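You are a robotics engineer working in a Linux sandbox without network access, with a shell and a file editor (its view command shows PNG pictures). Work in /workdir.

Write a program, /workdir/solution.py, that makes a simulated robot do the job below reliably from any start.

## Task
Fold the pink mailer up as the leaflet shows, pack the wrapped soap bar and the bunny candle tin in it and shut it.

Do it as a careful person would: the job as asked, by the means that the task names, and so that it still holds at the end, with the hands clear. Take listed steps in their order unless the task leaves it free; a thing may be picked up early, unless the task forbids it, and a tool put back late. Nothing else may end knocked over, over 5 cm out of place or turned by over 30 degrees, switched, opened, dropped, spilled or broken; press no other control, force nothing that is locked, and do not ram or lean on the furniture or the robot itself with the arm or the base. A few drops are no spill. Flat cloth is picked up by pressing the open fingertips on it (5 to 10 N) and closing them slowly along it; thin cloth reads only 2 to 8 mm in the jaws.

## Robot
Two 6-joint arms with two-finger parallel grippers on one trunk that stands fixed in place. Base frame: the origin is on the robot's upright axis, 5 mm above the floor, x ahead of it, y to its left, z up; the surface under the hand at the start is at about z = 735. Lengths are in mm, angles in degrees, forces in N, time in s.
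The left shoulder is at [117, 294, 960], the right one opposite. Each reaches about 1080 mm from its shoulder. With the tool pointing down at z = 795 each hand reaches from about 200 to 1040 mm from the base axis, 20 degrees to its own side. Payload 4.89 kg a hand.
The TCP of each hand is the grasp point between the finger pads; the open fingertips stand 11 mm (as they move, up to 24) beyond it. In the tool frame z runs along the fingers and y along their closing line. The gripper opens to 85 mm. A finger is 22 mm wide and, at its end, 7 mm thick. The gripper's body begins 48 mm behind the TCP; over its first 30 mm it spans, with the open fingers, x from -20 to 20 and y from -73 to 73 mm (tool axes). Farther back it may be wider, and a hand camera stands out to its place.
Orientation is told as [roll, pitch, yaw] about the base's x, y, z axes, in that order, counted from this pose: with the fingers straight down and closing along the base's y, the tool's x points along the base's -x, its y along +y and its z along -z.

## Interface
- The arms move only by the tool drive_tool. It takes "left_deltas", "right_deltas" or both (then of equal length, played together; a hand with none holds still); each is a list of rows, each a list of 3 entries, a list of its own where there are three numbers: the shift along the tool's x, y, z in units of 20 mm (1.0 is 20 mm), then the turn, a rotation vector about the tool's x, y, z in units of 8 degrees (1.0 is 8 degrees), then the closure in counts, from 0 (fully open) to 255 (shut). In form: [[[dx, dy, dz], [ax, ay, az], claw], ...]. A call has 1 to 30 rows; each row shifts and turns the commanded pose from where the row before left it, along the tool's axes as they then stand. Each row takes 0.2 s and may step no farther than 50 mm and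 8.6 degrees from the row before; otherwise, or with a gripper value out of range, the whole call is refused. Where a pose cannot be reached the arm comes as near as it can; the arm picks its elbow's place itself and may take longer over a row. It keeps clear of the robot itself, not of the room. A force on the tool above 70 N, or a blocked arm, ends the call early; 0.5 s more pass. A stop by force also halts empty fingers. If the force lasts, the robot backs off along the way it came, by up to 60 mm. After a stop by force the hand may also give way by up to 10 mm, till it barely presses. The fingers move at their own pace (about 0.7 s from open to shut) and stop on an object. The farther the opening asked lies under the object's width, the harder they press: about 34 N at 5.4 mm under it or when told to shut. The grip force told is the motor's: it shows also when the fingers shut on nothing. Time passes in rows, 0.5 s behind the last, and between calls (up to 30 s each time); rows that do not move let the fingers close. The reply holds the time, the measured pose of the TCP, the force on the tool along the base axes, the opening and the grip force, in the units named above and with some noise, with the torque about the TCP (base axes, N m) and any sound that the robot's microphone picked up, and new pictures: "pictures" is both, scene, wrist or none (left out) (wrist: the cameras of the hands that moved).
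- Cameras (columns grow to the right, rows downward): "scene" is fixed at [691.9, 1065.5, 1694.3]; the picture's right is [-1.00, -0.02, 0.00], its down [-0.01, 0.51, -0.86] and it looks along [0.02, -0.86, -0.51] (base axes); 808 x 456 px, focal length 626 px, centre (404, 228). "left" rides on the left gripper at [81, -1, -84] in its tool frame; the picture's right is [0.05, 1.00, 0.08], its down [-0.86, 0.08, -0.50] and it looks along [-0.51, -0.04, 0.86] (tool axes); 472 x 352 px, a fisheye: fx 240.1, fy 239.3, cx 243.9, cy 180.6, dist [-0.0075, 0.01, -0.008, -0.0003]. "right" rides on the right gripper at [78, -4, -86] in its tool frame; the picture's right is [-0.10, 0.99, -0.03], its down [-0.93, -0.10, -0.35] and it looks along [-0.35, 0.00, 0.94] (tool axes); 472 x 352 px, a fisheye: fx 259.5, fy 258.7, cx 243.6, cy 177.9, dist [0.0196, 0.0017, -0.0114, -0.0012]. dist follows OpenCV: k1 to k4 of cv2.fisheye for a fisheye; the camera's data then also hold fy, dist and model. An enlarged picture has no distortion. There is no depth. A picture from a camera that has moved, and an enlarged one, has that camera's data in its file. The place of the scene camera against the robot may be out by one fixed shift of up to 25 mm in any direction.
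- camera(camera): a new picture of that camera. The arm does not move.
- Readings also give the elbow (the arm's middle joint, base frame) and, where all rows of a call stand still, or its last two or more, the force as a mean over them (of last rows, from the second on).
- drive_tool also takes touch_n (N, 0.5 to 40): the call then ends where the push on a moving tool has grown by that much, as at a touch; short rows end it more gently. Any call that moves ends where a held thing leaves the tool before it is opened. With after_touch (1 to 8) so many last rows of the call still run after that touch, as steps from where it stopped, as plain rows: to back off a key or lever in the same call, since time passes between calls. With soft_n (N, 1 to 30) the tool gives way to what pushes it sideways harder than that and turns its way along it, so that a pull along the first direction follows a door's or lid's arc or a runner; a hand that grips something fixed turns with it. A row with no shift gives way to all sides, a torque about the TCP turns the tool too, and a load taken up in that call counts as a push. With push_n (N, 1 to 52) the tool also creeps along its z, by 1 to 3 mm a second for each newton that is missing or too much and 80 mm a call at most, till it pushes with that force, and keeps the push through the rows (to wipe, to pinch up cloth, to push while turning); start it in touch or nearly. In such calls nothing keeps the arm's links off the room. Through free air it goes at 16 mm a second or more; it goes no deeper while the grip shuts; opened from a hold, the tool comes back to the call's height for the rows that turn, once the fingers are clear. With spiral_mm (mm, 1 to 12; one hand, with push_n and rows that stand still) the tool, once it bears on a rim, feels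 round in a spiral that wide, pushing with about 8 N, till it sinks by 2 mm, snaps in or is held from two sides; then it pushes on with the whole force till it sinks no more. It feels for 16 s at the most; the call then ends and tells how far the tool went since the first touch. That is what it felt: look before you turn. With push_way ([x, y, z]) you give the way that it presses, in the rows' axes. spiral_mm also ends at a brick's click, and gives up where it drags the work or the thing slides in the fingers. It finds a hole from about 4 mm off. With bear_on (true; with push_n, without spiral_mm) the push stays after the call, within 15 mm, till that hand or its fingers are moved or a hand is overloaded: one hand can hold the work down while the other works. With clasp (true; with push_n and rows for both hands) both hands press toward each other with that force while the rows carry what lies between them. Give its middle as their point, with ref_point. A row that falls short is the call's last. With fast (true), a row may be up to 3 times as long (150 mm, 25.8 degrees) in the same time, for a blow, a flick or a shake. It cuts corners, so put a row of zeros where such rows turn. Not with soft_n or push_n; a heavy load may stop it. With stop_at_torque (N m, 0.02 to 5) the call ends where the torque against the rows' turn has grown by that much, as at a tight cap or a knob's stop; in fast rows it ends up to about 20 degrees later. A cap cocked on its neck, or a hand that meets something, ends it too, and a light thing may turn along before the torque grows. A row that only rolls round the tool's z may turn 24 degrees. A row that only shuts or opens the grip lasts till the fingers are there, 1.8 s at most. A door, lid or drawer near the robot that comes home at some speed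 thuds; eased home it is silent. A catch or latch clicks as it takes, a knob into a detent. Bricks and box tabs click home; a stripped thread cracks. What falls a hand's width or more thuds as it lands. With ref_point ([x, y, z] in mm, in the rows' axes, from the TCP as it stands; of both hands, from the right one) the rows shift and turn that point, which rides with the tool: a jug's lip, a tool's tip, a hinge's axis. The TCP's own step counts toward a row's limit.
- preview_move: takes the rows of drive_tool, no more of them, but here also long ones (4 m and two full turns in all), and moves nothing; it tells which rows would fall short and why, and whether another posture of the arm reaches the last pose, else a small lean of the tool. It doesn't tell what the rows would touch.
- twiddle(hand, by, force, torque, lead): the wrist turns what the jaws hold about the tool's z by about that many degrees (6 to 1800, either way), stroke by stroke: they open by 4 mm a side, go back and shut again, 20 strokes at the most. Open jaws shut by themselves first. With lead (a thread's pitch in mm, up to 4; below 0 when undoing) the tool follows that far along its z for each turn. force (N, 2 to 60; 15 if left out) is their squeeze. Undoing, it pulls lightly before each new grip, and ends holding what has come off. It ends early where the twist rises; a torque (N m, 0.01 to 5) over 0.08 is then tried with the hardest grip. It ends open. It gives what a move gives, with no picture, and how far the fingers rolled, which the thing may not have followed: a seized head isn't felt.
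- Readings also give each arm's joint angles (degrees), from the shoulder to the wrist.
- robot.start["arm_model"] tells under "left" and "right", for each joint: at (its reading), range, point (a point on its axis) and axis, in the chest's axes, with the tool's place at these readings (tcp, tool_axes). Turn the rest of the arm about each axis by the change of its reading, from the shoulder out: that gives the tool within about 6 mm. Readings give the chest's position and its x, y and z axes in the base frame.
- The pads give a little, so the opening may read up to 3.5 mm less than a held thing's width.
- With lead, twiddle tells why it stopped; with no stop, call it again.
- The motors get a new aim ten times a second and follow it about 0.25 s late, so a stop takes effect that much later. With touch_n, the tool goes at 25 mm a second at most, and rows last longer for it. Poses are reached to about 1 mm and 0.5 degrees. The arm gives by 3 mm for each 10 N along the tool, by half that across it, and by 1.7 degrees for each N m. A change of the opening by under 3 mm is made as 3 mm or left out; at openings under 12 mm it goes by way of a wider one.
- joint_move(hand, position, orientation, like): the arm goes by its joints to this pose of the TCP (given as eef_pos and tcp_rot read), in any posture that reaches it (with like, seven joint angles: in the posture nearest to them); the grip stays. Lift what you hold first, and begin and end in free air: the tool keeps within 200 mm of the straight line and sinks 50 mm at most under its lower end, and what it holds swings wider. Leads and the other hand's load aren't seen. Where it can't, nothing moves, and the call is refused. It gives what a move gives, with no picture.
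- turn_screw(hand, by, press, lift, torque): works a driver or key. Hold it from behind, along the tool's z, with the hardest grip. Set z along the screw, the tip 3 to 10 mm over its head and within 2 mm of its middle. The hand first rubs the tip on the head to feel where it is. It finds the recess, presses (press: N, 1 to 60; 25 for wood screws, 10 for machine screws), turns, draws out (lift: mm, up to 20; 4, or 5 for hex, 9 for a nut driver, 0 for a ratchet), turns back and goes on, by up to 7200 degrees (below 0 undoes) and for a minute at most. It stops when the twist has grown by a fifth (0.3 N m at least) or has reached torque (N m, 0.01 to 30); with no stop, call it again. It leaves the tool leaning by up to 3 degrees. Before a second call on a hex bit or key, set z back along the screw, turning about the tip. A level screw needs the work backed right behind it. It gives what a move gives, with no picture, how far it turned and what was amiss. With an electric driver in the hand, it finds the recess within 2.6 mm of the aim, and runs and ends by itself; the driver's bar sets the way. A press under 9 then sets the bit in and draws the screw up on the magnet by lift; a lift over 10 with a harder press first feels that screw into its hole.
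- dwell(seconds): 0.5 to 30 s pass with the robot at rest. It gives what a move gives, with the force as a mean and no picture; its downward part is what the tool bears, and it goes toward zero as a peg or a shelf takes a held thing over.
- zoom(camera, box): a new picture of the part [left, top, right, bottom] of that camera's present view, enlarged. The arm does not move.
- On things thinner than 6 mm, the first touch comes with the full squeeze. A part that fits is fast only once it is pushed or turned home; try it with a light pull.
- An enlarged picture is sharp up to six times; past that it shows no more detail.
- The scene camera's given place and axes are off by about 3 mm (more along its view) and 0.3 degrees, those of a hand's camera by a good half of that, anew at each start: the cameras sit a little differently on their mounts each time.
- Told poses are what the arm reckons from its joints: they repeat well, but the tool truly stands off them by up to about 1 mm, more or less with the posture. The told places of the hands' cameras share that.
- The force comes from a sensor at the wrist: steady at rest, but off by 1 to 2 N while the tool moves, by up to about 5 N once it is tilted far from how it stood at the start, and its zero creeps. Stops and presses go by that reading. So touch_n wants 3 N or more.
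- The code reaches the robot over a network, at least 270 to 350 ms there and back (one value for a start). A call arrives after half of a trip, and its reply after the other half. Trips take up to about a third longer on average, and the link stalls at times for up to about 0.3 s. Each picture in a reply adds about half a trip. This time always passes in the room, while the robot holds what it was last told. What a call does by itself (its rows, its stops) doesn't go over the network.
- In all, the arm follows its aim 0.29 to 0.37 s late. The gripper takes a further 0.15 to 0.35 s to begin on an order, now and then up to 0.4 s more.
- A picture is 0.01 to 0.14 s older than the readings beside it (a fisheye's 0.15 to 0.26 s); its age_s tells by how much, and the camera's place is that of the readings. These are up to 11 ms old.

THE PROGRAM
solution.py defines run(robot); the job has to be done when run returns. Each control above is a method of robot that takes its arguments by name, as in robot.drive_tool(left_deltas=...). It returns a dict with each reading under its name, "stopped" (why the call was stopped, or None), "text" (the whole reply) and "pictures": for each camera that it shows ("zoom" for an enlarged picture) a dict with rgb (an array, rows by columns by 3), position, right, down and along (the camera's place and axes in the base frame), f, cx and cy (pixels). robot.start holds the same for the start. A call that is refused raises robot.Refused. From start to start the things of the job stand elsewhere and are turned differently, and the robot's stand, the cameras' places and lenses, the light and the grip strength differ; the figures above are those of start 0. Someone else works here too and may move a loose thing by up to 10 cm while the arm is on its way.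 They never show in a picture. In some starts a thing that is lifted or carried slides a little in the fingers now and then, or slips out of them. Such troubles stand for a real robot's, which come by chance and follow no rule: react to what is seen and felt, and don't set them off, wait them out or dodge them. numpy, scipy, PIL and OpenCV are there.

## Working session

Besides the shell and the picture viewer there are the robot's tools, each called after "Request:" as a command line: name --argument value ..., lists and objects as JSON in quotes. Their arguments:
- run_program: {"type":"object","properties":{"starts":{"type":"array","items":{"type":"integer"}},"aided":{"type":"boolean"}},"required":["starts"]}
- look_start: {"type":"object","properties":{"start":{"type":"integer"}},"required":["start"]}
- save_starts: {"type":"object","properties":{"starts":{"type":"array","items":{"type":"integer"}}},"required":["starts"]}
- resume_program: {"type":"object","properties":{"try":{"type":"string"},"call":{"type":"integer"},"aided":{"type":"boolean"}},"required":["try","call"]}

Start 0 reads:
time: 0.0
left_eef_pos: [580.6, 508.7, 973.6]
left_tcp_rot: [0.1, 0.1, 0.2]
left_contact_force: [0.0, 0.0, 0.0]
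left_wrist_torque: [0.0, 0.0, 0.0]
left_opening: 85.3
left_gripper_force: 0.1
left_joint angles: [-24.3, 7.6, 0.0, 107.4, 114.9, 90.2, -24.1]
left_elbow: [114.0, 436.9, 1381.0]
right_eef_pos: [530.2, -491.1, 1018.0]
right_tcp_rot: [-0.1, -0.1, 0.2]
right_contact_force: [0.0, 0.0, 0.0]
right_wrist_torque: [0.0, 0.0, 0.0]
right_opening: 85.3
right_gripper_force: 0.1
right_joint angles: [-25.0, -2.1, 0.0, 110.7, 108.7, 90.0, -25.2]
right_elbow: [49.1, -407.1, 1384.9]
chest position: [0.2, -0.2, 959.9]
chest axes: [[1.0, 0.0005, 0.0], [-0.0005, 1.0, 0.0], [0.0, 0.0, 1.0]]
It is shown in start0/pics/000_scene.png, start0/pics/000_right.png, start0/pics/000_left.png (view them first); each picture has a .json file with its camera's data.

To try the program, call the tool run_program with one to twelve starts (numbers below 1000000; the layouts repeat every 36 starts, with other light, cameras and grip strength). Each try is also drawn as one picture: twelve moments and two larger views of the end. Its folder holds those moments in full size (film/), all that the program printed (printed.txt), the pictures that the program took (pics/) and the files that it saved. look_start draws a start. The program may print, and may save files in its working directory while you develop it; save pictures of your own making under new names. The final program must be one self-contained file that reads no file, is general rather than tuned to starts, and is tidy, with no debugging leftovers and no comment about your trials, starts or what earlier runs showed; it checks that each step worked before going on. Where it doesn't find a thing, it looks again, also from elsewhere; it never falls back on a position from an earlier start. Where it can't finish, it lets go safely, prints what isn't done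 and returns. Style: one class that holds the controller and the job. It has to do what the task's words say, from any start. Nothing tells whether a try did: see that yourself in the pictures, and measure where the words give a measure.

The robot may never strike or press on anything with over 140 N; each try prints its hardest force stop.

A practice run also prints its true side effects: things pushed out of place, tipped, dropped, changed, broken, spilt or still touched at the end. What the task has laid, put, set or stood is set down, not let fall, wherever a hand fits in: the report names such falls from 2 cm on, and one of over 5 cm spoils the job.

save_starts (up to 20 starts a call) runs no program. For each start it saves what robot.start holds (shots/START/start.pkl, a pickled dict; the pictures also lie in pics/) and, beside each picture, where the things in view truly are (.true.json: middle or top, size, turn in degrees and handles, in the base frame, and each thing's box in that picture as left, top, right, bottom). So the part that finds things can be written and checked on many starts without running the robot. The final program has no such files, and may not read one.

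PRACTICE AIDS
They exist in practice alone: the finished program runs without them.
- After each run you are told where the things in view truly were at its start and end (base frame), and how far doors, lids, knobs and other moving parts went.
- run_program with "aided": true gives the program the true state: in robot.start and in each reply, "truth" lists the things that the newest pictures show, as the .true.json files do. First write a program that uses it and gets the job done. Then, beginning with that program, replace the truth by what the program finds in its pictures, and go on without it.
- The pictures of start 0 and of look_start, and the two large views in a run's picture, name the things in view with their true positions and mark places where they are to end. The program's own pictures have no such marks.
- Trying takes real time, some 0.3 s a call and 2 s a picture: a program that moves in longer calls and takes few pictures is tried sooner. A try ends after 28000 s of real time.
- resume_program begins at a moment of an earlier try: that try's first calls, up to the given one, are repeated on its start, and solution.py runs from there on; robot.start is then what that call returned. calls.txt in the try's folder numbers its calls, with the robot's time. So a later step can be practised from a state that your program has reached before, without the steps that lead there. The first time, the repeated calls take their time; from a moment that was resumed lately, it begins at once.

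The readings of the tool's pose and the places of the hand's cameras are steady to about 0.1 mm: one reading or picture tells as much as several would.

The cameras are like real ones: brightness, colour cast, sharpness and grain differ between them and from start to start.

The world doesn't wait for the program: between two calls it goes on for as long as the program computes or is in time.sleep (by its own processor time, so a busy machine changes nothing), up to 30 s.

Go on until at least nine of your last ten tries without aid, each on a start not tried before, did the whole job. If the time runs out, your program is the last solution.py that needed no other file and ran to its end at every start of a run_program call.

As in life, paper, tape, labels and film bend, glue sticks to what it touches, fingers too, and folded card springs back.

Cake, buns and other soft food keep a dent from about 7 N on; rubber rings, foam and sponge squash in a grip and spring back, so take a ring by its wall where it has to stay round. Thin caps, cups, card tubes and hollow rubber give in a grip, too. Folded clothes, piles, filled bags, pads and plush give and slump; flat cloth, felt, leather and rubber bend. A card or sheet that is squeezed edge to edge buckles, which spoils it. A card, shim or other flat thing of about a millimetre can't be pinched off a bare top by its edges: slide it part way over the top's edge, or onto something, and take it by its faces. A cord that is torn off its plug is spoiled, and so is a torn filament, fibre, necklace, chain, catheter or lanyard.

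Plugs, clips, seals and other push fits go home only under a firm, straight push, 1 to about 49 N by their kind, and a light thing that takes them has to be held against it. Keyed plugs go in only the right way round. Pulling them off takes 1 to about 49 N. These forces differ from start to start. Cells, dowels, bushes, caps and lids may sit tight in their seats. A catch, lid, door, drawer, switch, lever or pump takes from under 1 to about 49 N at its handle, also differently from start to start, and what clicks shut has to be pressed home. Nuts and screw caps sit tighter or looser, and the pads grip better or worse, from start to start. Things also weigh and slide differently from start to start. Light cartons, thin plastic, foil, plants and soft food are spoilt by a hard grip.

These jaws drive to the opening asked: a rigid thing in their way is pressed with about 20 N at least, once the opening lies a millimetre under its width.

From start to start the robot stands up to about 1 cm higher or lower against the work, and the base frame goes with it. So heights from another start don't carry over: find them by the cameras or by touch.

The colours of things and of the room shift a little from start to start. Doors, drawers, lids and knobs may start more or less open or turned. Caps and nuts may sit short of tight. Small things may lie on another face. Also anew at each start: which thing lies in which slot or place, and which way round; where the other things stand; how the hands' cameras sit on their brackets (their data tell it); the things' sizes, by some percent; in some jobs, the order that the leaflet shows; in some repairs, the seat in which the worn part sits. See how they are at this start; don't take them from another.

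```bash
cd /workdir; ls -laR . | head -60; cat start0/pics/*.json; nproc; free -g; python3 -c "import cv2, scipy, numpy; print(cv2.__version__, scipy.__version__, numpy.__version__)"; pip list 2>/dev/null
```

```text
.:
total 16
drwxr-xr-x  4 agent agent 4096 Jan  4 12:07 .
drwxr-xr-x 22 root  root  4096 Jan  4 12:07 ..
drwxr-xr-x  2 agent agent 4096 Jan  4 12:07 pics
drwxr-xr-x  3 agent agent 4096 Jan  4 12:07 start0

./pics:
total 8
drwxr-xr-x 2 agent agent 4096 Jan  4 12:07 .
drwxr-xr-x 4 agent agent 4096 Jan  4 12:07 ..

./start0:
total 12
drwxr-xr-x 3 agent agent 4096 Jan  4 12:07 .
drwxr-xr-x 4 agent agent 4096 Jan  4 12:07 ..
drwxr-xr-x 2 agent agent 4096 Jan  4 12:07 pics

./start0/pics:
total 1036
drwxr-xr-x 2 agent agent   4096 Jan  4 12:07 .
drwxr-xr-x 3 agent agent   4096 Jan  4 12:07 ..
-rw-r--r-- 1 agent agent    273 Jan  1  1970 000_left.json
-rw-r--r-- 1 agent agent 248652 Jan  1  1970 000_left.png
-rw-r--r-- 1 agent agent    272 Jan  1  1970 000_right.json
-rw-r--r-- 1 agent agent 279800 Jan  1  1970 000_right.png
-rw-r--r-- 1 agent agent    198 Jan  1  1970 000_scene.json
-rw-r--r-- 1 agent agent 504328 Jan  1  1970 000_scene.png
{"position": [500.5, 508.4, 1057.7], "right": [-0.0521, 0.9958, -0.0751], "down": [0.8616, 0.0828, 0.5007], "along": [0.5048, -0.0387, -0.8624], "f": 240.1, "cx": 243.9, "cy": 180.6, "fy": 239.3, "dist": [-0.0075, 0.01, -0.008, -0.0003], "model": "fisheye", "age_s": 0.188}{"position": [452.2, -496.4, 1104.1], "right": [0.0949, 0.995, 0.0314], "down": [0.9311, -0.0999, 0.3507], "along": [0.3521, -0.004, -0.936], "f": 259.5, "cx": 243.6, "cy": 177.9, "fy": 258.7, "dist": [0.0196, 0.0017, -0.0114, -0.0012], "model": "fisheye", "age_s": 0.229}{"position": [691.9, 1065.5, 1694.3], "right": [-0.9998, -0.0178, 0.0], "down": [-0.0091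, 0.5111, -0.8595], "along": [0.0153, -0.8594, -0.5111], "f": 626.4, "cx": 404.0, "cy": 228.0, "age_s": 0.013}2
               total        used        free      shared  buff/cache   available
Mem:               3           0           3           0           0           3
Swap:              0           0           0
4.12.0 1.16.1 2.3.5
```

View /workdir/start0/pics/000_scene.png

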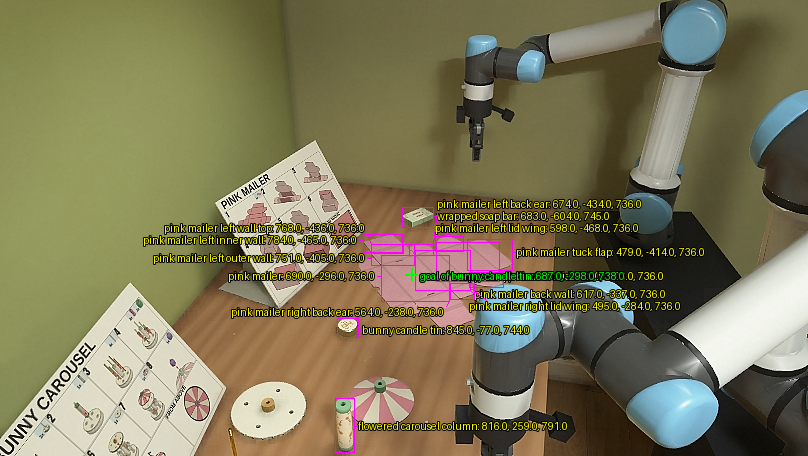

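View /workdir/start0/pics/000_left.png

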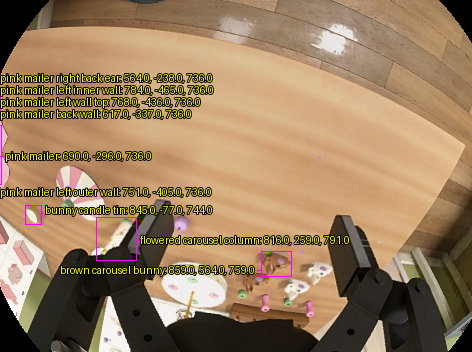

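View /workdir/start0/pics/000_right.png

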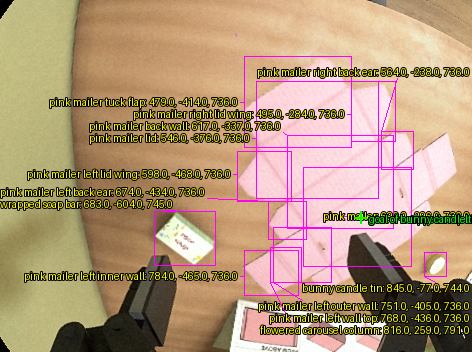

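Request:
save_starts --starts '[0,1,2,3,4,5,6,7,8,9,10,11,12,13,14,15,16,17,18,19]'

```text
shots/0: start.pkl, pics/000_scene.true.json, pics/000_right.true.json, pics/000_left.true.json
shots/1: start.pkl, pics/000_scene.true.json, pics/000_right.true.json, pics/000_left.true.json
shots/2: start.pkl, pics/000_scene.true.json, pics/000_right.true.json, pics/000_left.true.json
shots/3: start.pkl, pics/000_scene.true.json, pics/000_right.true.json, pics/000_left.true.json
shots/4: start.pkl, pics/000_scene.true.json, pics/000_right.true.json, pics/000_left.true.json
shots/5: start.pkl, pics/000_scene.true.json, pics/000_right.true.json, pics/000_left.true.json
shots/6: start.pkl, pics/000_scene.true.json, pics/000_right.true.json, pics/000_left.true.json
shots/7: start.pkl, pics/000_scene.true.json, pics/000_right.true.json, pics/000_left.true.json
shots/8: start.pkl, pics/000_scene.true.json, pics/000_right.true.json, pics/000_left.true.json
shots/9: start.pkl, pics/000_scene.true.json, pics/000_right.true.json, pics/000_left.true.json
shots/10: start.pkl, pics/000_scene.true.json, pics/000_right.true.json, pics/000_left.true.json
shots/11: start.pkl, pics/000_scene.true.json, pics/000_right.true.json, pics/000_left.true.json
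shots/12: start.pkl, pics/000_scene.true.json, pics/000_right.true.json, pics/000_left.true.json
shots/13: start.pkl, pics/000_scene.true.json, pics/000_right.true.json, pics/000_left.true.json
shots/14: start.pkl, pics/000_scene.true.json, pics/000_right.true.json, pics/000_left.true.json
shots/15: start.pkl, pics/000_scene.true.json, pics/000_right.true.json, pics/000_left.true.json
shots/16: start.pkl, pics/000_scene.true.json, pics/000_right.true.json, pics/000_left.true.json
shots/17: start.pkl, pics/000_scene.true.json, pics/000_right.true.json, pics/000_left.true.json
shots/18: start.pkl, pics/000_scene.true.json, pics/000_right.true.json, pics/000_left.true.json
shots/19: start.pkl, pics/000_scene.true.json, pics/000_right.true.json, pics/000_left.true.json
```

```bash
cd /workdir; ls -R shots/0; cat shots/0/pics/000_scene.true.json; echo; python3 -c "
import pickle
s=pickle.load(open('shots/0/start.pkl','rb'))
for k,v in s.items():
    if k!='pictures': print(k, v)
"
```

```text
shots/0:
pics
start.pkl

shots/0/pics:
000_left.json
000_left.png
000_left.true.json
000_right.json
000_right.png
000_right.true.json
000_scene.json
000_scene.png
000_scene.true.json
{"time_s": 0.0, "things": [{"name": "pink mailer", "centre": [690.0, -296.0, 736.0], "size": [186.0, 103.0, 3.0], "yaw": 119.0, "tilt": 0, "foot_top_z": [735.0, 738.0], "box": [381, 255, 449, 301]}, {"name": "wrapped soap bar", "centre": [683.0, -604.0, 745.0], "size": [85.0, 53.0, 20.0], "yaw": 40.0, "tilt": 0, "foot_top_z": [735.0, 755.0], "box": [402, 207, 433, 227]}, {"name": "pink mailer inside", "top": [687.0, -298.0, 738.0], "size": [142.0, 76.0], "yaw": 119.0}, {"name": "bunny candle tin", "centre": [845.0, -77.0, 744.0], "size": [49.0, 49.0, 19.0], "yaw": 120.0, "tilt": 0, "foot_top_z": [735.0, 754.0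], "box": [337, 318, 358, 337]}, {"name": "pink mailer left lid wing", "centre": [598.0, -468.0, 736.0], "handles": [[600.0, -493.0, 736.0]], "moves": "turns", "axis": [-0.87, -0.49, 0.0], "pivot": [588.0, -447.0, 736.0], "now": 0.0, "shut_open": [90.0, 0.0], "box": [435, 236, 463, 251]}, {"name": "pink mailer tuck flap", "centre": [479.0, -414.0, 736.0], "handles": [[461.0, -424.0, 736.0]], "moves": "turns", "axis": [-0.49, 0.87, 0.0], "pivot": [503.0, -401.0, 736.0], "now": -0.0, "shut_open": [90.0, 0.0], "box": [467, 239, 512, 270]}, {"name": "pink mailer lid", "centre": [546.0, -376.0, 736.0], "moves": "turns", "axis": [-0.49, 0.87, 0.0], "pivot": [590.0, -352.0, 736.0], "now": -0.0, "shut_open": [90.0, 0.0], "box": [436, 242, 499, 281]}, {"name": "pink mailer left back ear", "centre": [674.0, -434.0, 736.0], "handles": [[685.0, -447.0, 736.0]], "moves": "turns", "axis": [-0.87, -0.49, 0.0], "pivot": [661.0, -415.0, 736.0], "now": 0.0, "shut_open": [90.0, 0.0], "box": [409, 244, 433, 255]}, {"name": "pink mailer back wall", "centre": [617.0, -337.0, 736.0], "moves": "turns", "axis": [-0.49, 0.87, 0.0], "pivot": [645.0, -321.0, 736.0], "now": -0.0, "shut_open": [90.0, 0.0], "box": [415, 250, 470, 290]}, {"name": "pink mailer right lid wing", "centre": [495.0, -284.0, 736.0], "handles": [[476.0, -269.0, 736.0]], "moves": "turns", "axis": [0.87, 0.49, 0.0], "pivot": [508.0, -304.0, 736.0], "now": 0.0, "shut_open": [90.0, 0.0], "box": [469, 272, 503, 287]}, {"name": "brown carousel bunny", "centre": [859.0, 564.0, 759.0], "size": [56.0, 17.0, 48.0], "yaw": -112.0, "tilt": 0, "foot_top_z": [735.0, 782.0]}, {"name": "pink mailer left outer wall", "centre": [751.0, -405.0, 736.0], "moves": "turns", "axis": [-0.87, -0.49, 0.0], "pivot": [735.0, -378.0, 736.0], "now": -0.0, "shut_open":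 [90.0, 0.0], "box": [371, 244, 414, 265]}, {"name": "pink mailer left wall top", "centre": [768.0, -436.0, 736.0], "moves": "turns", "axis": [-0.87, -0.49, 0.0], "pivot": [766.0, -433.0, 736.0], "now": -0.0, "shut_open": [90.0, 0.0], "box": [371, 244, 403, 253]}, {"name": "pink mailer left inner wall", "centre": [784.0, -465.0, 736.0], "handles": [[796.0, -486.0, 736.0]], "moves": "turns", "axis": [-0.87, -0.49, 0.0], "pivot": [770.0, -439.0, 736.0], "now": -0.0, "shut_open": [90.0, 0.0], "box": [363, 234, 402, 252]}, {"name": "pink mailer right back ear", "centre": [564.0, -238.0, 736.0], "handles": [[559.0, -221.0, 736.0]], "moves": "turns", "axis": [0.87, 0.49, 0.0], "pivot": [573.0, -258.0, 736.0], "now": 0.0, "shut_open": [90.0, 0.0], "box": [450, 283, 474, 299]}, {"name": "flowered carousel column", "centre": [816.0, 259.0, 791.0], "size": [30.0, 30.0, 112.0], "yaw": -68.0, "tilt": 0, "foot_top_z": [735.0, 847.0], "box": [335, 398, 354, 452]}]}
stopped None
text time: 0.0
left_eef_pos: [580.6, 508.7, 973.6]
left_tcp_rot: [0.1, 0.1, 0.2]
left_contact_force: [0.0, 0.0, 0.0]
left_wrist_torque: [0.0, 0.0, 0.0]
left_opening: 85.3
left_gripper_force: 0.1
left_joint angles: [-24.3, 7.6, 0.0, 107.4, 114.9, 90.2, -24.1]
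left_elbow: [114.0, 436.9, 1381.0]
right_eef_pos: [530.2, -491.1, 1018.0]
right_tcp_rot: [-0.1, -0.1, 0.2]
right_contact_force: [0.0, 0.0, 0.0]
right_wrist_torque: [0.0, 0.0, 0.0]
right_opening: 85.3
right_gripper_force: 0.1
right_joint angles: [-25.0, -2.1, 0.0, 110.7, 108.7, 90.0, -25.2]
right_elbow: [49.1, -407.1, 1384.9]
chest position: [0.2, -0.2, 959.9]
chest axes: [[1.0, 0.0005, 0.0], [-0.0005, 1.0, 0.0], [0.0, 0.0, 1.0]]
time 0.0
left_eef_pos [580.6, 508.7, 973.6]
left_tcp_rot [0.1, 0.1, 0.2]
left_contact_force [0.0, 0.0, 0.0]
left_wrist_torque [0.0, 0.0, 0.0]
left_opening 85.3
left_gripper_force 0.1
left_joint angles [-24.3, 7.6, 0.0, 107.4, 114.9, 90.2, -24.1]
left_elbow [114.0, 436.9, 1381.0]
right_eef_pos [530.2, -491.1, 1018.0]
right_tcp_rot [-0.1, -0.1, 0.2]
right_contact_force [0.0, 0.0, 0.0]
right_wrist_torque [0.0, 0.0, 0.0]
right_opening 85.3
right_gripper_force 0.1
right_joint angles [-25.0, -2.1, 0.0, 110.7, 108.7, 90.0, -25.2]
right_elbow [49.1, -407.1, 1384.9]
chest position [0.2, -0.2, 959.9]
chest axes [[1.0, 0.0005, 0.0], [-0.0005, 1.0, 0.0], [0.0, 0.0, 1.0]]
arm_model {'left': {'at': [-24.26, 7.61, 0.0, 107.39, 114.94, 90.16, -24.12], 'range': [[-170.0, 170.0], [-95.0, 112.0], [0.0, 0.0], [2.0, 164.0], [-66.0, 273.0], [-170.0, 170.0], [-175.0, 175.0]], 'point': [[60.0, 420.0, 0.0], [116.7, 294.2, 0.0], [116.7, 294.2, 0.0], [114.2, 436.7, 421.3], [438.1, 582.7, 255.6], [490.3, 466.9, 255.6], [581.2, 508.2, 155.5]], 'axis': [[0.0, 0.0, -1.0], [-0.4109, 0.9117, 0.0], [0.0, 0.0, 0.0], [-0.4109, 0.9117, 0.0], [0.4109, -0.9117, 0.0], [0.9117, 0.4109, -0.0011], [0.0022, -0.0021, 1.0]], 'slides': [False, False, False, False, False, False, False], 'tcp': [580.9, 508.5, 13.5], 'tool_axes': [[-1.0, -0.0024, 0.0021], [-0.0024, 1.0, 0.0022], [-0.0022, 0.0021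, -1.0]]}, 'right': {'at': [-24.98, -2.13, 0.0, 110.74, 108.72, 90.04, -25.17], 'range': [[-170.0, 170.0], [-95.0, 112.0], [0.0, 0.0], [2.0, 164.0], [-66.0, 273.0], [-170.0, 170.0], [-175.0, 175.0]], 'point': [[60.0, -420.0, 0.0], [118.3, -294.9, 0.0], [118.3, -294.9, 0.0], [48.6, -407.0, 424.7], [385.4, -563.9, 299.6], [439.0, -448.7, 299.6], [529.8, -491.1, 199.8]], 'axis': [[0.0, 0.0, 1.0], [0.4223, 0.9065, 0.0], [0.0, 0.0, 0.0], [0.4223, 0.9065, 0.0], [-0.4223, -0.9065, 0.0], [-0.9065, 0.4223, -0.0019], [0.0015, -0.0014, -1.0]], 'slides': [False, False, False, False, False, False, False], 'tcp': [530.0, -491.3, 57.7], 'tool_axes': [[-1.0, -0.0033, -0.0015], [-0.0033, 1.0, -0.0014], [0.0015, -0.0014, -1.0]]}}
```

Request:
save_starts --starts '[20,21,22,23,24,25,26,27,28,29,30,31,32,33,34,35]'

```text
shots/20: start.pkl, pics/000_scene.true.json, pics/000_right.true.json, pics/000_left.true.json
shots/21: start.pkl, pics/000_scene.true.json, pics/000_right.true.json, pics/000_left.true.json
shots/22: start.pkl, pics/000_scene.true.json, pics/000_right.true.json, pics/000_left.true.json
shots/23: start.pkl, pics/000_scene.true.json, pics/000_right.true.json, pics/000_left.true.json
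shots/24: start.pkl, pics/000_scene.true.json, pics/000_right.true.json, pics/000_left.true.json
shots/25: start.pkl, pics/000_scene.true.json, pics/000_right.true.json, pics/000_left.true.json
shots/26: start.pkl, pics/000_scene.true.json, pics/000_right.true.json, pics/000_left.true.json
shots/27: start.pkl, pics/000_scene.true.json, pics/000_right.true.json, pics/000_left.true.json
shots/28: start.pkl, pics/000_scene.true.json, pics/000_right.true.json, pics/000_left.true.json
shots/29: start.pkl, pics/000_scene.true.json, pics/000_right.true.json, pics/000_left.true.json
shots/30: start.pkl, pics/000_scene.true.json, pics/000_right.true.json, pics/000_left.true.json
shots/31: start.pkl, pics/000_scene.true.json, pics/000_right.true.json, pics/000_left.true.json
shots/32: start.pkl, pics/000_scene.true.json, pics/000_right.true.json, pics/000_left.true.json
shots/33: start.pkl, pics/000_scene.true.json, pics/000_right.true.json, pics/000_left.true.json
shots/34: start.pkl, pics/000_scene.true.json, pics/000_right.true.json, pics/000_left.true.json
shots/35: start.pkl, pics/000_scene.true.json, pics/000_right.true.json, pics/000_left.true.json
```

```bash
cd /workdir; mkdir -p v; cat > ov.py <<'E'
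import pickle, json, numpy as np, cv2
ims=[]
for i in range(36):
    s=pickle.load(open(f'shots/{i}/start.pkl','rb'))
    T={}
    for c in ['scene','left','right']:
        for t in json.load(open(f'shots/{i}/pics/000_{c}.true.json'))['things']:
            T[t['name']]=t
    g=lambda n:(T[n].get('centre'),T[n].get('size'),T[n].get('yaw')) if n in T else None
    print(i,g('pink mailer'),g('wrapped soap bar'),g('bunny candle tin'),T.get('pink mailer inside',{}).get('size'), s['pictures']['scene']['position'])
    im=s['pictures']['scene']['rgb']
    im=cv2.resize(im,(606,342),interpolation=cv2.INTER_AREA).copy()
    cv2.putText(im,str(i),(5,25),0,0.8,(255,255,0),2)
    ims.append(im)
for k in range(3):
    M=np.vstack([np.hstack(ims[k*12+r*3:k*12+r*3+3]) for r in range(4)])
    cv2.imwrite(f'v/ov{k}.png',M[:,:,::-1])
E
python3 ov.py
```

```text
0 ([690.0, -296.0, 736.0], [186.0, 103.0, 3.0], 119.0) ([683.0, -604.0, 745.0], [85.0, 53.0, 20.0], 40.0) ([845.0, -77.0, 744.0], [49.0, 49.0, 19.0], 120.0) [142.0, 76.0] [ 691.9 1065.5 1694.3]
1 ([829.0, 301.0, 743.0], [186.0, 103.0, 3.0], 153.0) ([982.0, -15.0, 751.0], [78.0, 49.0, 20.0], 142.0) ([762.0, 530.0, 750.0], [48.0, 48.0, 17.0], -171.0) [142.0, 76.0] [ 252.   -51.  1901.6]
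2 ([640.0, -140.0, 741.0], [186.0, 103.0, 3.0], 109.0) ([744.0, 88.0, 750.0], [81.0, 50.0, 21.0], 68.0) ([709.0, -437.0, 749.0], [55.0, 55.0, 19.0], -135.0) [142.0, 76.0] [ -89.6  335.2 1678.1]
3 ([719.0, -62.0, 740.0], [186.0, 103.0, 3.0], -94.0) ([952.0, -210.0, 749.0], [80.0, 50.0, 22.0], 88.0) ([868.0, 325.0, 747.0], [49.0, 49.0, 18.0], -80.0) [142.0, 76.0] [ 494.5  604.2 1406.7]
4 ([591.0, 77.0, 732.0], [186.0, 103.0, 3.0], -81.0) ([876.0, -35.0, 742.0], [76.0, 48.0, 22.0], -132.0) ([723.0, 304.0, 740.0], [53.0, 53.0, 18.0], 104.0) [142.0, 76.0] [ 468.2 -135.7 1747.2]
5 ([613.0, -254.0, 746.0], [186.0, 103.0, 3.0], -18.0) ([658.0, 157.0, 756.0], [78.0, 49.0, 22.0], 62.0) ([596.0, -501.0, 753.0], [56.0, 56.0, 17.0], -140.0) [142.0, 76.0] [ 274.2  485.8 1894.7]
6 ([611.0, -351.0, 736.0], [186.0, 103.0, 3.0], -37.0) ([779.0, 8.0, 745.0], [79.0, 49.0, 21.0], 62.0) ([527.0, -532.0, 744.0], [56.0, 56.0, 19.0], -59.0) [142.0, 76.0] [ 470.  -450.2 1757.1]
7 ([807.0, -132.0, 735.0], [186.0, 103.0, 3.0], -179.0) ([817.0, -552.0, 744.0], [80.0, 50.0, 20.0], 111.0) ([796.0, 68.0, 742.0], [49.0, 49.0, 17.0], 131.0) [142.0, 76.0] [ 434.1  729.  1609.8]
8 ([691.0, -68.0, 745.0], [186.0, 103.0, 3.0], -45.0) ([870.0, -388.0, 754.0], [86.0, 54.0, 21.0], -72.0) ([856.0, 205.0, 753.0], [51.0, 51.0, 18.0], 110.0) [142.0, 76.0] [ 591.4   10.1 1733.6]
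9 ([738.0, -14.0, 741.0], [186.0, 103.0, 3.0], -67.0) ([981.0, -129.0, 750.0], [85.0, 53.0, 20.0], 159.0) ([646.0, 287.0, 749.0], [50.0, 50.0, 19.0], -103.0) [142.0, 76.0] [ 472.   681.5 1379.9]
10 ([671.0, -469.0, 748.0], [186.0, 103.0, 3.0], 63.0) ([712.0, -106.0, 756.0], [74.0, 46.0, 20.0], 107.0) ([809.0, -690.0, 756.0], [51.0, 51.0, 18.0], -17.0) [142.0, 76.0] [ 455.3 -163.7 1698.1]
11 ([705.0, -100.0, 738.0], [186.0, 103.0, 3.0], 100.0) ([952.0, -275.0, 747.0], [84.0, 52.0, 22.0], 2.0) ([913.0, -36.0, 746.0], [52.0, 52.0, 19.0], 113.0) [142.0, 76.0] [ 259.3   76.7 1535.1]
12 ([721.0, -72.0, 750.0], [186.0, 103.0, 3.0], -155.0) ([572.0, 195.0, 758.0], [75.0, 47.0, 20.0], 110.0) ([955.0, -301.0, 757.0], [50.0, 50.0, 17.0], 164.0) [142.0, 76.0] [ 313.6  839.7 1658.8]
13 ([628.0, -134.0, 744.0], [186.0, 103.0, 3.0], 165.0) ([855.0, -447.0, 753.0], [76.0, 48.0, 20.0], 109.0) ([868.0, 148.0, 752.0], [54.0, 54.0, 19.0], -85.0) [142.0, 76.0] [ 228.4  360.  1853. ]
14 ([798.0, 41.0, 739.0], [186.0, 103.0, 3.0], 157.0) ([725.0, -272.0, 748.0], [78.0, 49.0, 22.0], -95.0) ([786.0, 203.0, 747.0], [51.0, 51.0, 19.0], 128.0) [142.0, 76.0] [ 236.   282.  1578.9]
15 ([595.0, 21.0, 736.0], [186.0, 103.0, 3.0], 49.0) ([799.0, -287.0, 745.0], [85.0, 53.0, 23.0], 10.0) ([625.0, 276.0, 743.0], [49.0, 49.0, 17.0], 62.0) [142.0, 76.0] [ 306.2  398.6 1585.1]
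16 ([671.0, 16.0, 744.0], [186.0, 103.0, 3.0], 60.0) ([844.0, -187.0, 752.0], [83.0, 52.0, 20.0], -156.0) ([920.0, -96.0, 751.0], [53.0, 53.0, 17.0], 105.0) [142.0, 76.0] [-127.6 1005.7 1856.6]
17 ([752.0, -99.0, 748.0], [186.0, 103.0, 3.0], 16.0) ([865.0, -448.0, 756.0], [82.0, 52.0, 20.0], 116.0) ([1039.0, 91.0, 756.0], [49.0, 49.0, 19.0], -164.0) [142.0, 76.0] [ 804.2  457.6 1504.1]
18 ([699.0, -204.0, 744.0], [186.0, 103.0, 3.0], 120.0) ([740.0, -633.0, 753.0], [81.0, 51.0, 20.0], 106.0) ([890.0, -57.0, 751.0], [49.0, 49.0, 17.0], -103.0) [142.0, 76.0] [ 748.5  540.6 1823. ]
19 ([640.0, -447.0, 749.0], [186.0, 103.0, 3.0], 58.0) ([705.0, -681.0, 759.0], [85.0, 53.0, 23.0], 6.0) ([691.0, -198.0, 756.0], [49.0, 49.0, 17.0], 23.0) [142.0, 76.0] [-109.6 1854.7 2214.1]
20 ([762.0, -168.0, 738.0], [186.0, 103.0, 3.0], 37.0) ([827.0, 42.0, 747.0], [77.0, 48.0, 20.0], -113.0) ([796.0, -508.0, 745.0], [49.0, 49.0, 17.0], 170.0) [142.0, 76.0] [ 624.2  649.3 1730. ]
21 ([803.0, -181.0, 750.0], [186.0, 103.0, 3.0], 26.0) ([921.0, -378.0, 759.0], [85.0, 53.0, 20.0], -93.0) ([913.0, 230.0, 757.0], [48.0, 48.0, 17.0], 149.0) [142.0, 76.0] [ 307.7  496.  1758.9]
22 ([782.0, -11.0, 740.0], [186.0, 103.0, 3.0], 36.0) ([958.0, -259.0, 750.0], [79.0, 49.0, 22.0], 111.0) ([837.0, 240.0, 748.0], [48.0, 48.0, 19.0], 170.0) [142.0, 76.0] [ 361.7  265.3 1544.4]
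23 ([769.0, -299.0, 738.0], [186.0, 103.0, 3.0], 108.0) ([731.0, -16.0, 747.0], [75.0, 47.0, 23.0], 140.0) ([698.0, -532.0, 745.0], [55.0, 55.0, 18.0], -82.0) [142.0, 76.0] [ 185.    77.7 1440.6]
24 ([767.0, -218.0, 750.0], [186.0, 103.0, 3.0], 64.0) ([892.0, 27.0, 759.0], [80.0, 50.0, 20.0], 173.0) ([874.0, -503.0, 758.0], [54.0, 54.0, 19.0], -32.0) [142.0, 76.0] [ 658.9 -193.5 1750.9]
25 ([727.0, 15.0, 746.0], [186.0, 103.0, 3.0], -88.0) ([894.0, -317.0, 754.0], [76.0, 48.0, 19.0], 80.0) ([934.0, 290.0, 754.0], [56.0, 56.0, 19.0], -136.0) [142.0, 76.0] [ 200.1  441.1 1744.6]
26 ([681.0, -260.0, 751.0], [186.0, 103.0, 3.0], 52.0) ([807.0, -452.0, 759.0], [87.0, 54.0, 19.0], -44.0) ([665.0, 42.0, 758.0], [51.0, 51.0, 18.0], -8.0) [142.0, 76.0] [ 666.6  362.2 1549.6]
27 ([702.0, -160.0, 739.0], [186.0, 103.0, 3.0], -44.0) ([824.0, -506.0, 747.0], [86.0, 54.0, 20.0], -52.0) ([757.0, 185.0, 747.0], [48.0, 48.0, 19.0], -170.0) [142.0, 76.0] [ 585.7 -311.5 1760.2]
28 ([571.0, -227.0, 747.0], [186.0, 103.0, 3.0], -137.0) ([788.0, 13.0, 757.0], [78.0, 49.0, 22.0], -87.0) ([508.0, -506.0, 755.0], [54.0, 54.0, 17.0], -41.0) [142.0, 76.0] [ 442.4 -252.6 1763.7]
29 ([504.0, -307.0, 747.0], [186.0, 103.0, 3.0], -158.0) ([804.0, -122.0, 757.0], [79.0, 49.0, 22.0], 91.0) ([394.0, -602.0, 755.0], [52.0, 52.0, 19.0], 154.0) [142.0, 76.0] [ 632.3  317.4 1434.5]
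30 ([688.0, -288.0, 739.0], [186.0, 103.0, 3.0], 128.0) ([738.0, -579.0, 748.0], [84.0, 53.0, 20.0], -118.0) ([682.0, 16.0, 747.0], [51.0, 51.0, 19.0], 39.0) [142.0, 76.0] [ 490.5 -510.3 1678.9]
31 ([825.0, -307.0, 749.0], [186.0, 103.0, 3.0], 26.0) ([754.0, 50.0, 758.0], [80.0, 50.0, 21.0], -47.0) ([914.0, -518.0, 757.0], [52.0, 52.0, 19.0], 69.0) [142.0, 76.0] [ 317.4  165.3 1497.4]
32 ([664.0, -231.0, 749.0], [186.0, 103.0, 3.0], 159.0) ([806.0, -467.0, 758.0], [85.0, 53.0, 21.0], -133.0) ([820.0, 131.0, 756.0], [51.0, 51.0, 18.0], 175.0) [142.0, 76.0] [ 250.  1124.5 1694.1]
33 ([746.0, -65.0, 738.0], [186.0, 103.0, 3.0], 168.0) ([891.0, -262.0, 747.0], [84.0, 52.0, 22.0], 2.0) ([929.0, 200.0, 746.0], [50.0, 50.0, 19.0], -148.0) [142.0, 76.0] [ 456.7  378.9 1560.9]
34 ([607.0, -237.0, 742.0], [186.0, 103.0, 3.0], 58.0) ([875.0, -582.0, 751.0], [80.0, 50.0, 21.0], 123.0) ([904.0, 144.0, 751.0], [48.0, 48.0, 19.0], -115.0) [142.0, 76.0] [ 172.   374.2 1967.2]
35 ([720.0, 4.0, 735.0], [186.0, 103.0, 3.0], 156.0) ([906.0, -356.0, 745.0], [74.0, 46.0, 21.0], 119.0) ([690.0, 260.0, 743.0], [50.0, 50.0, 17.0], 75.0) [142.0, 76.0] [  83.1  264.9 1645.4]
```

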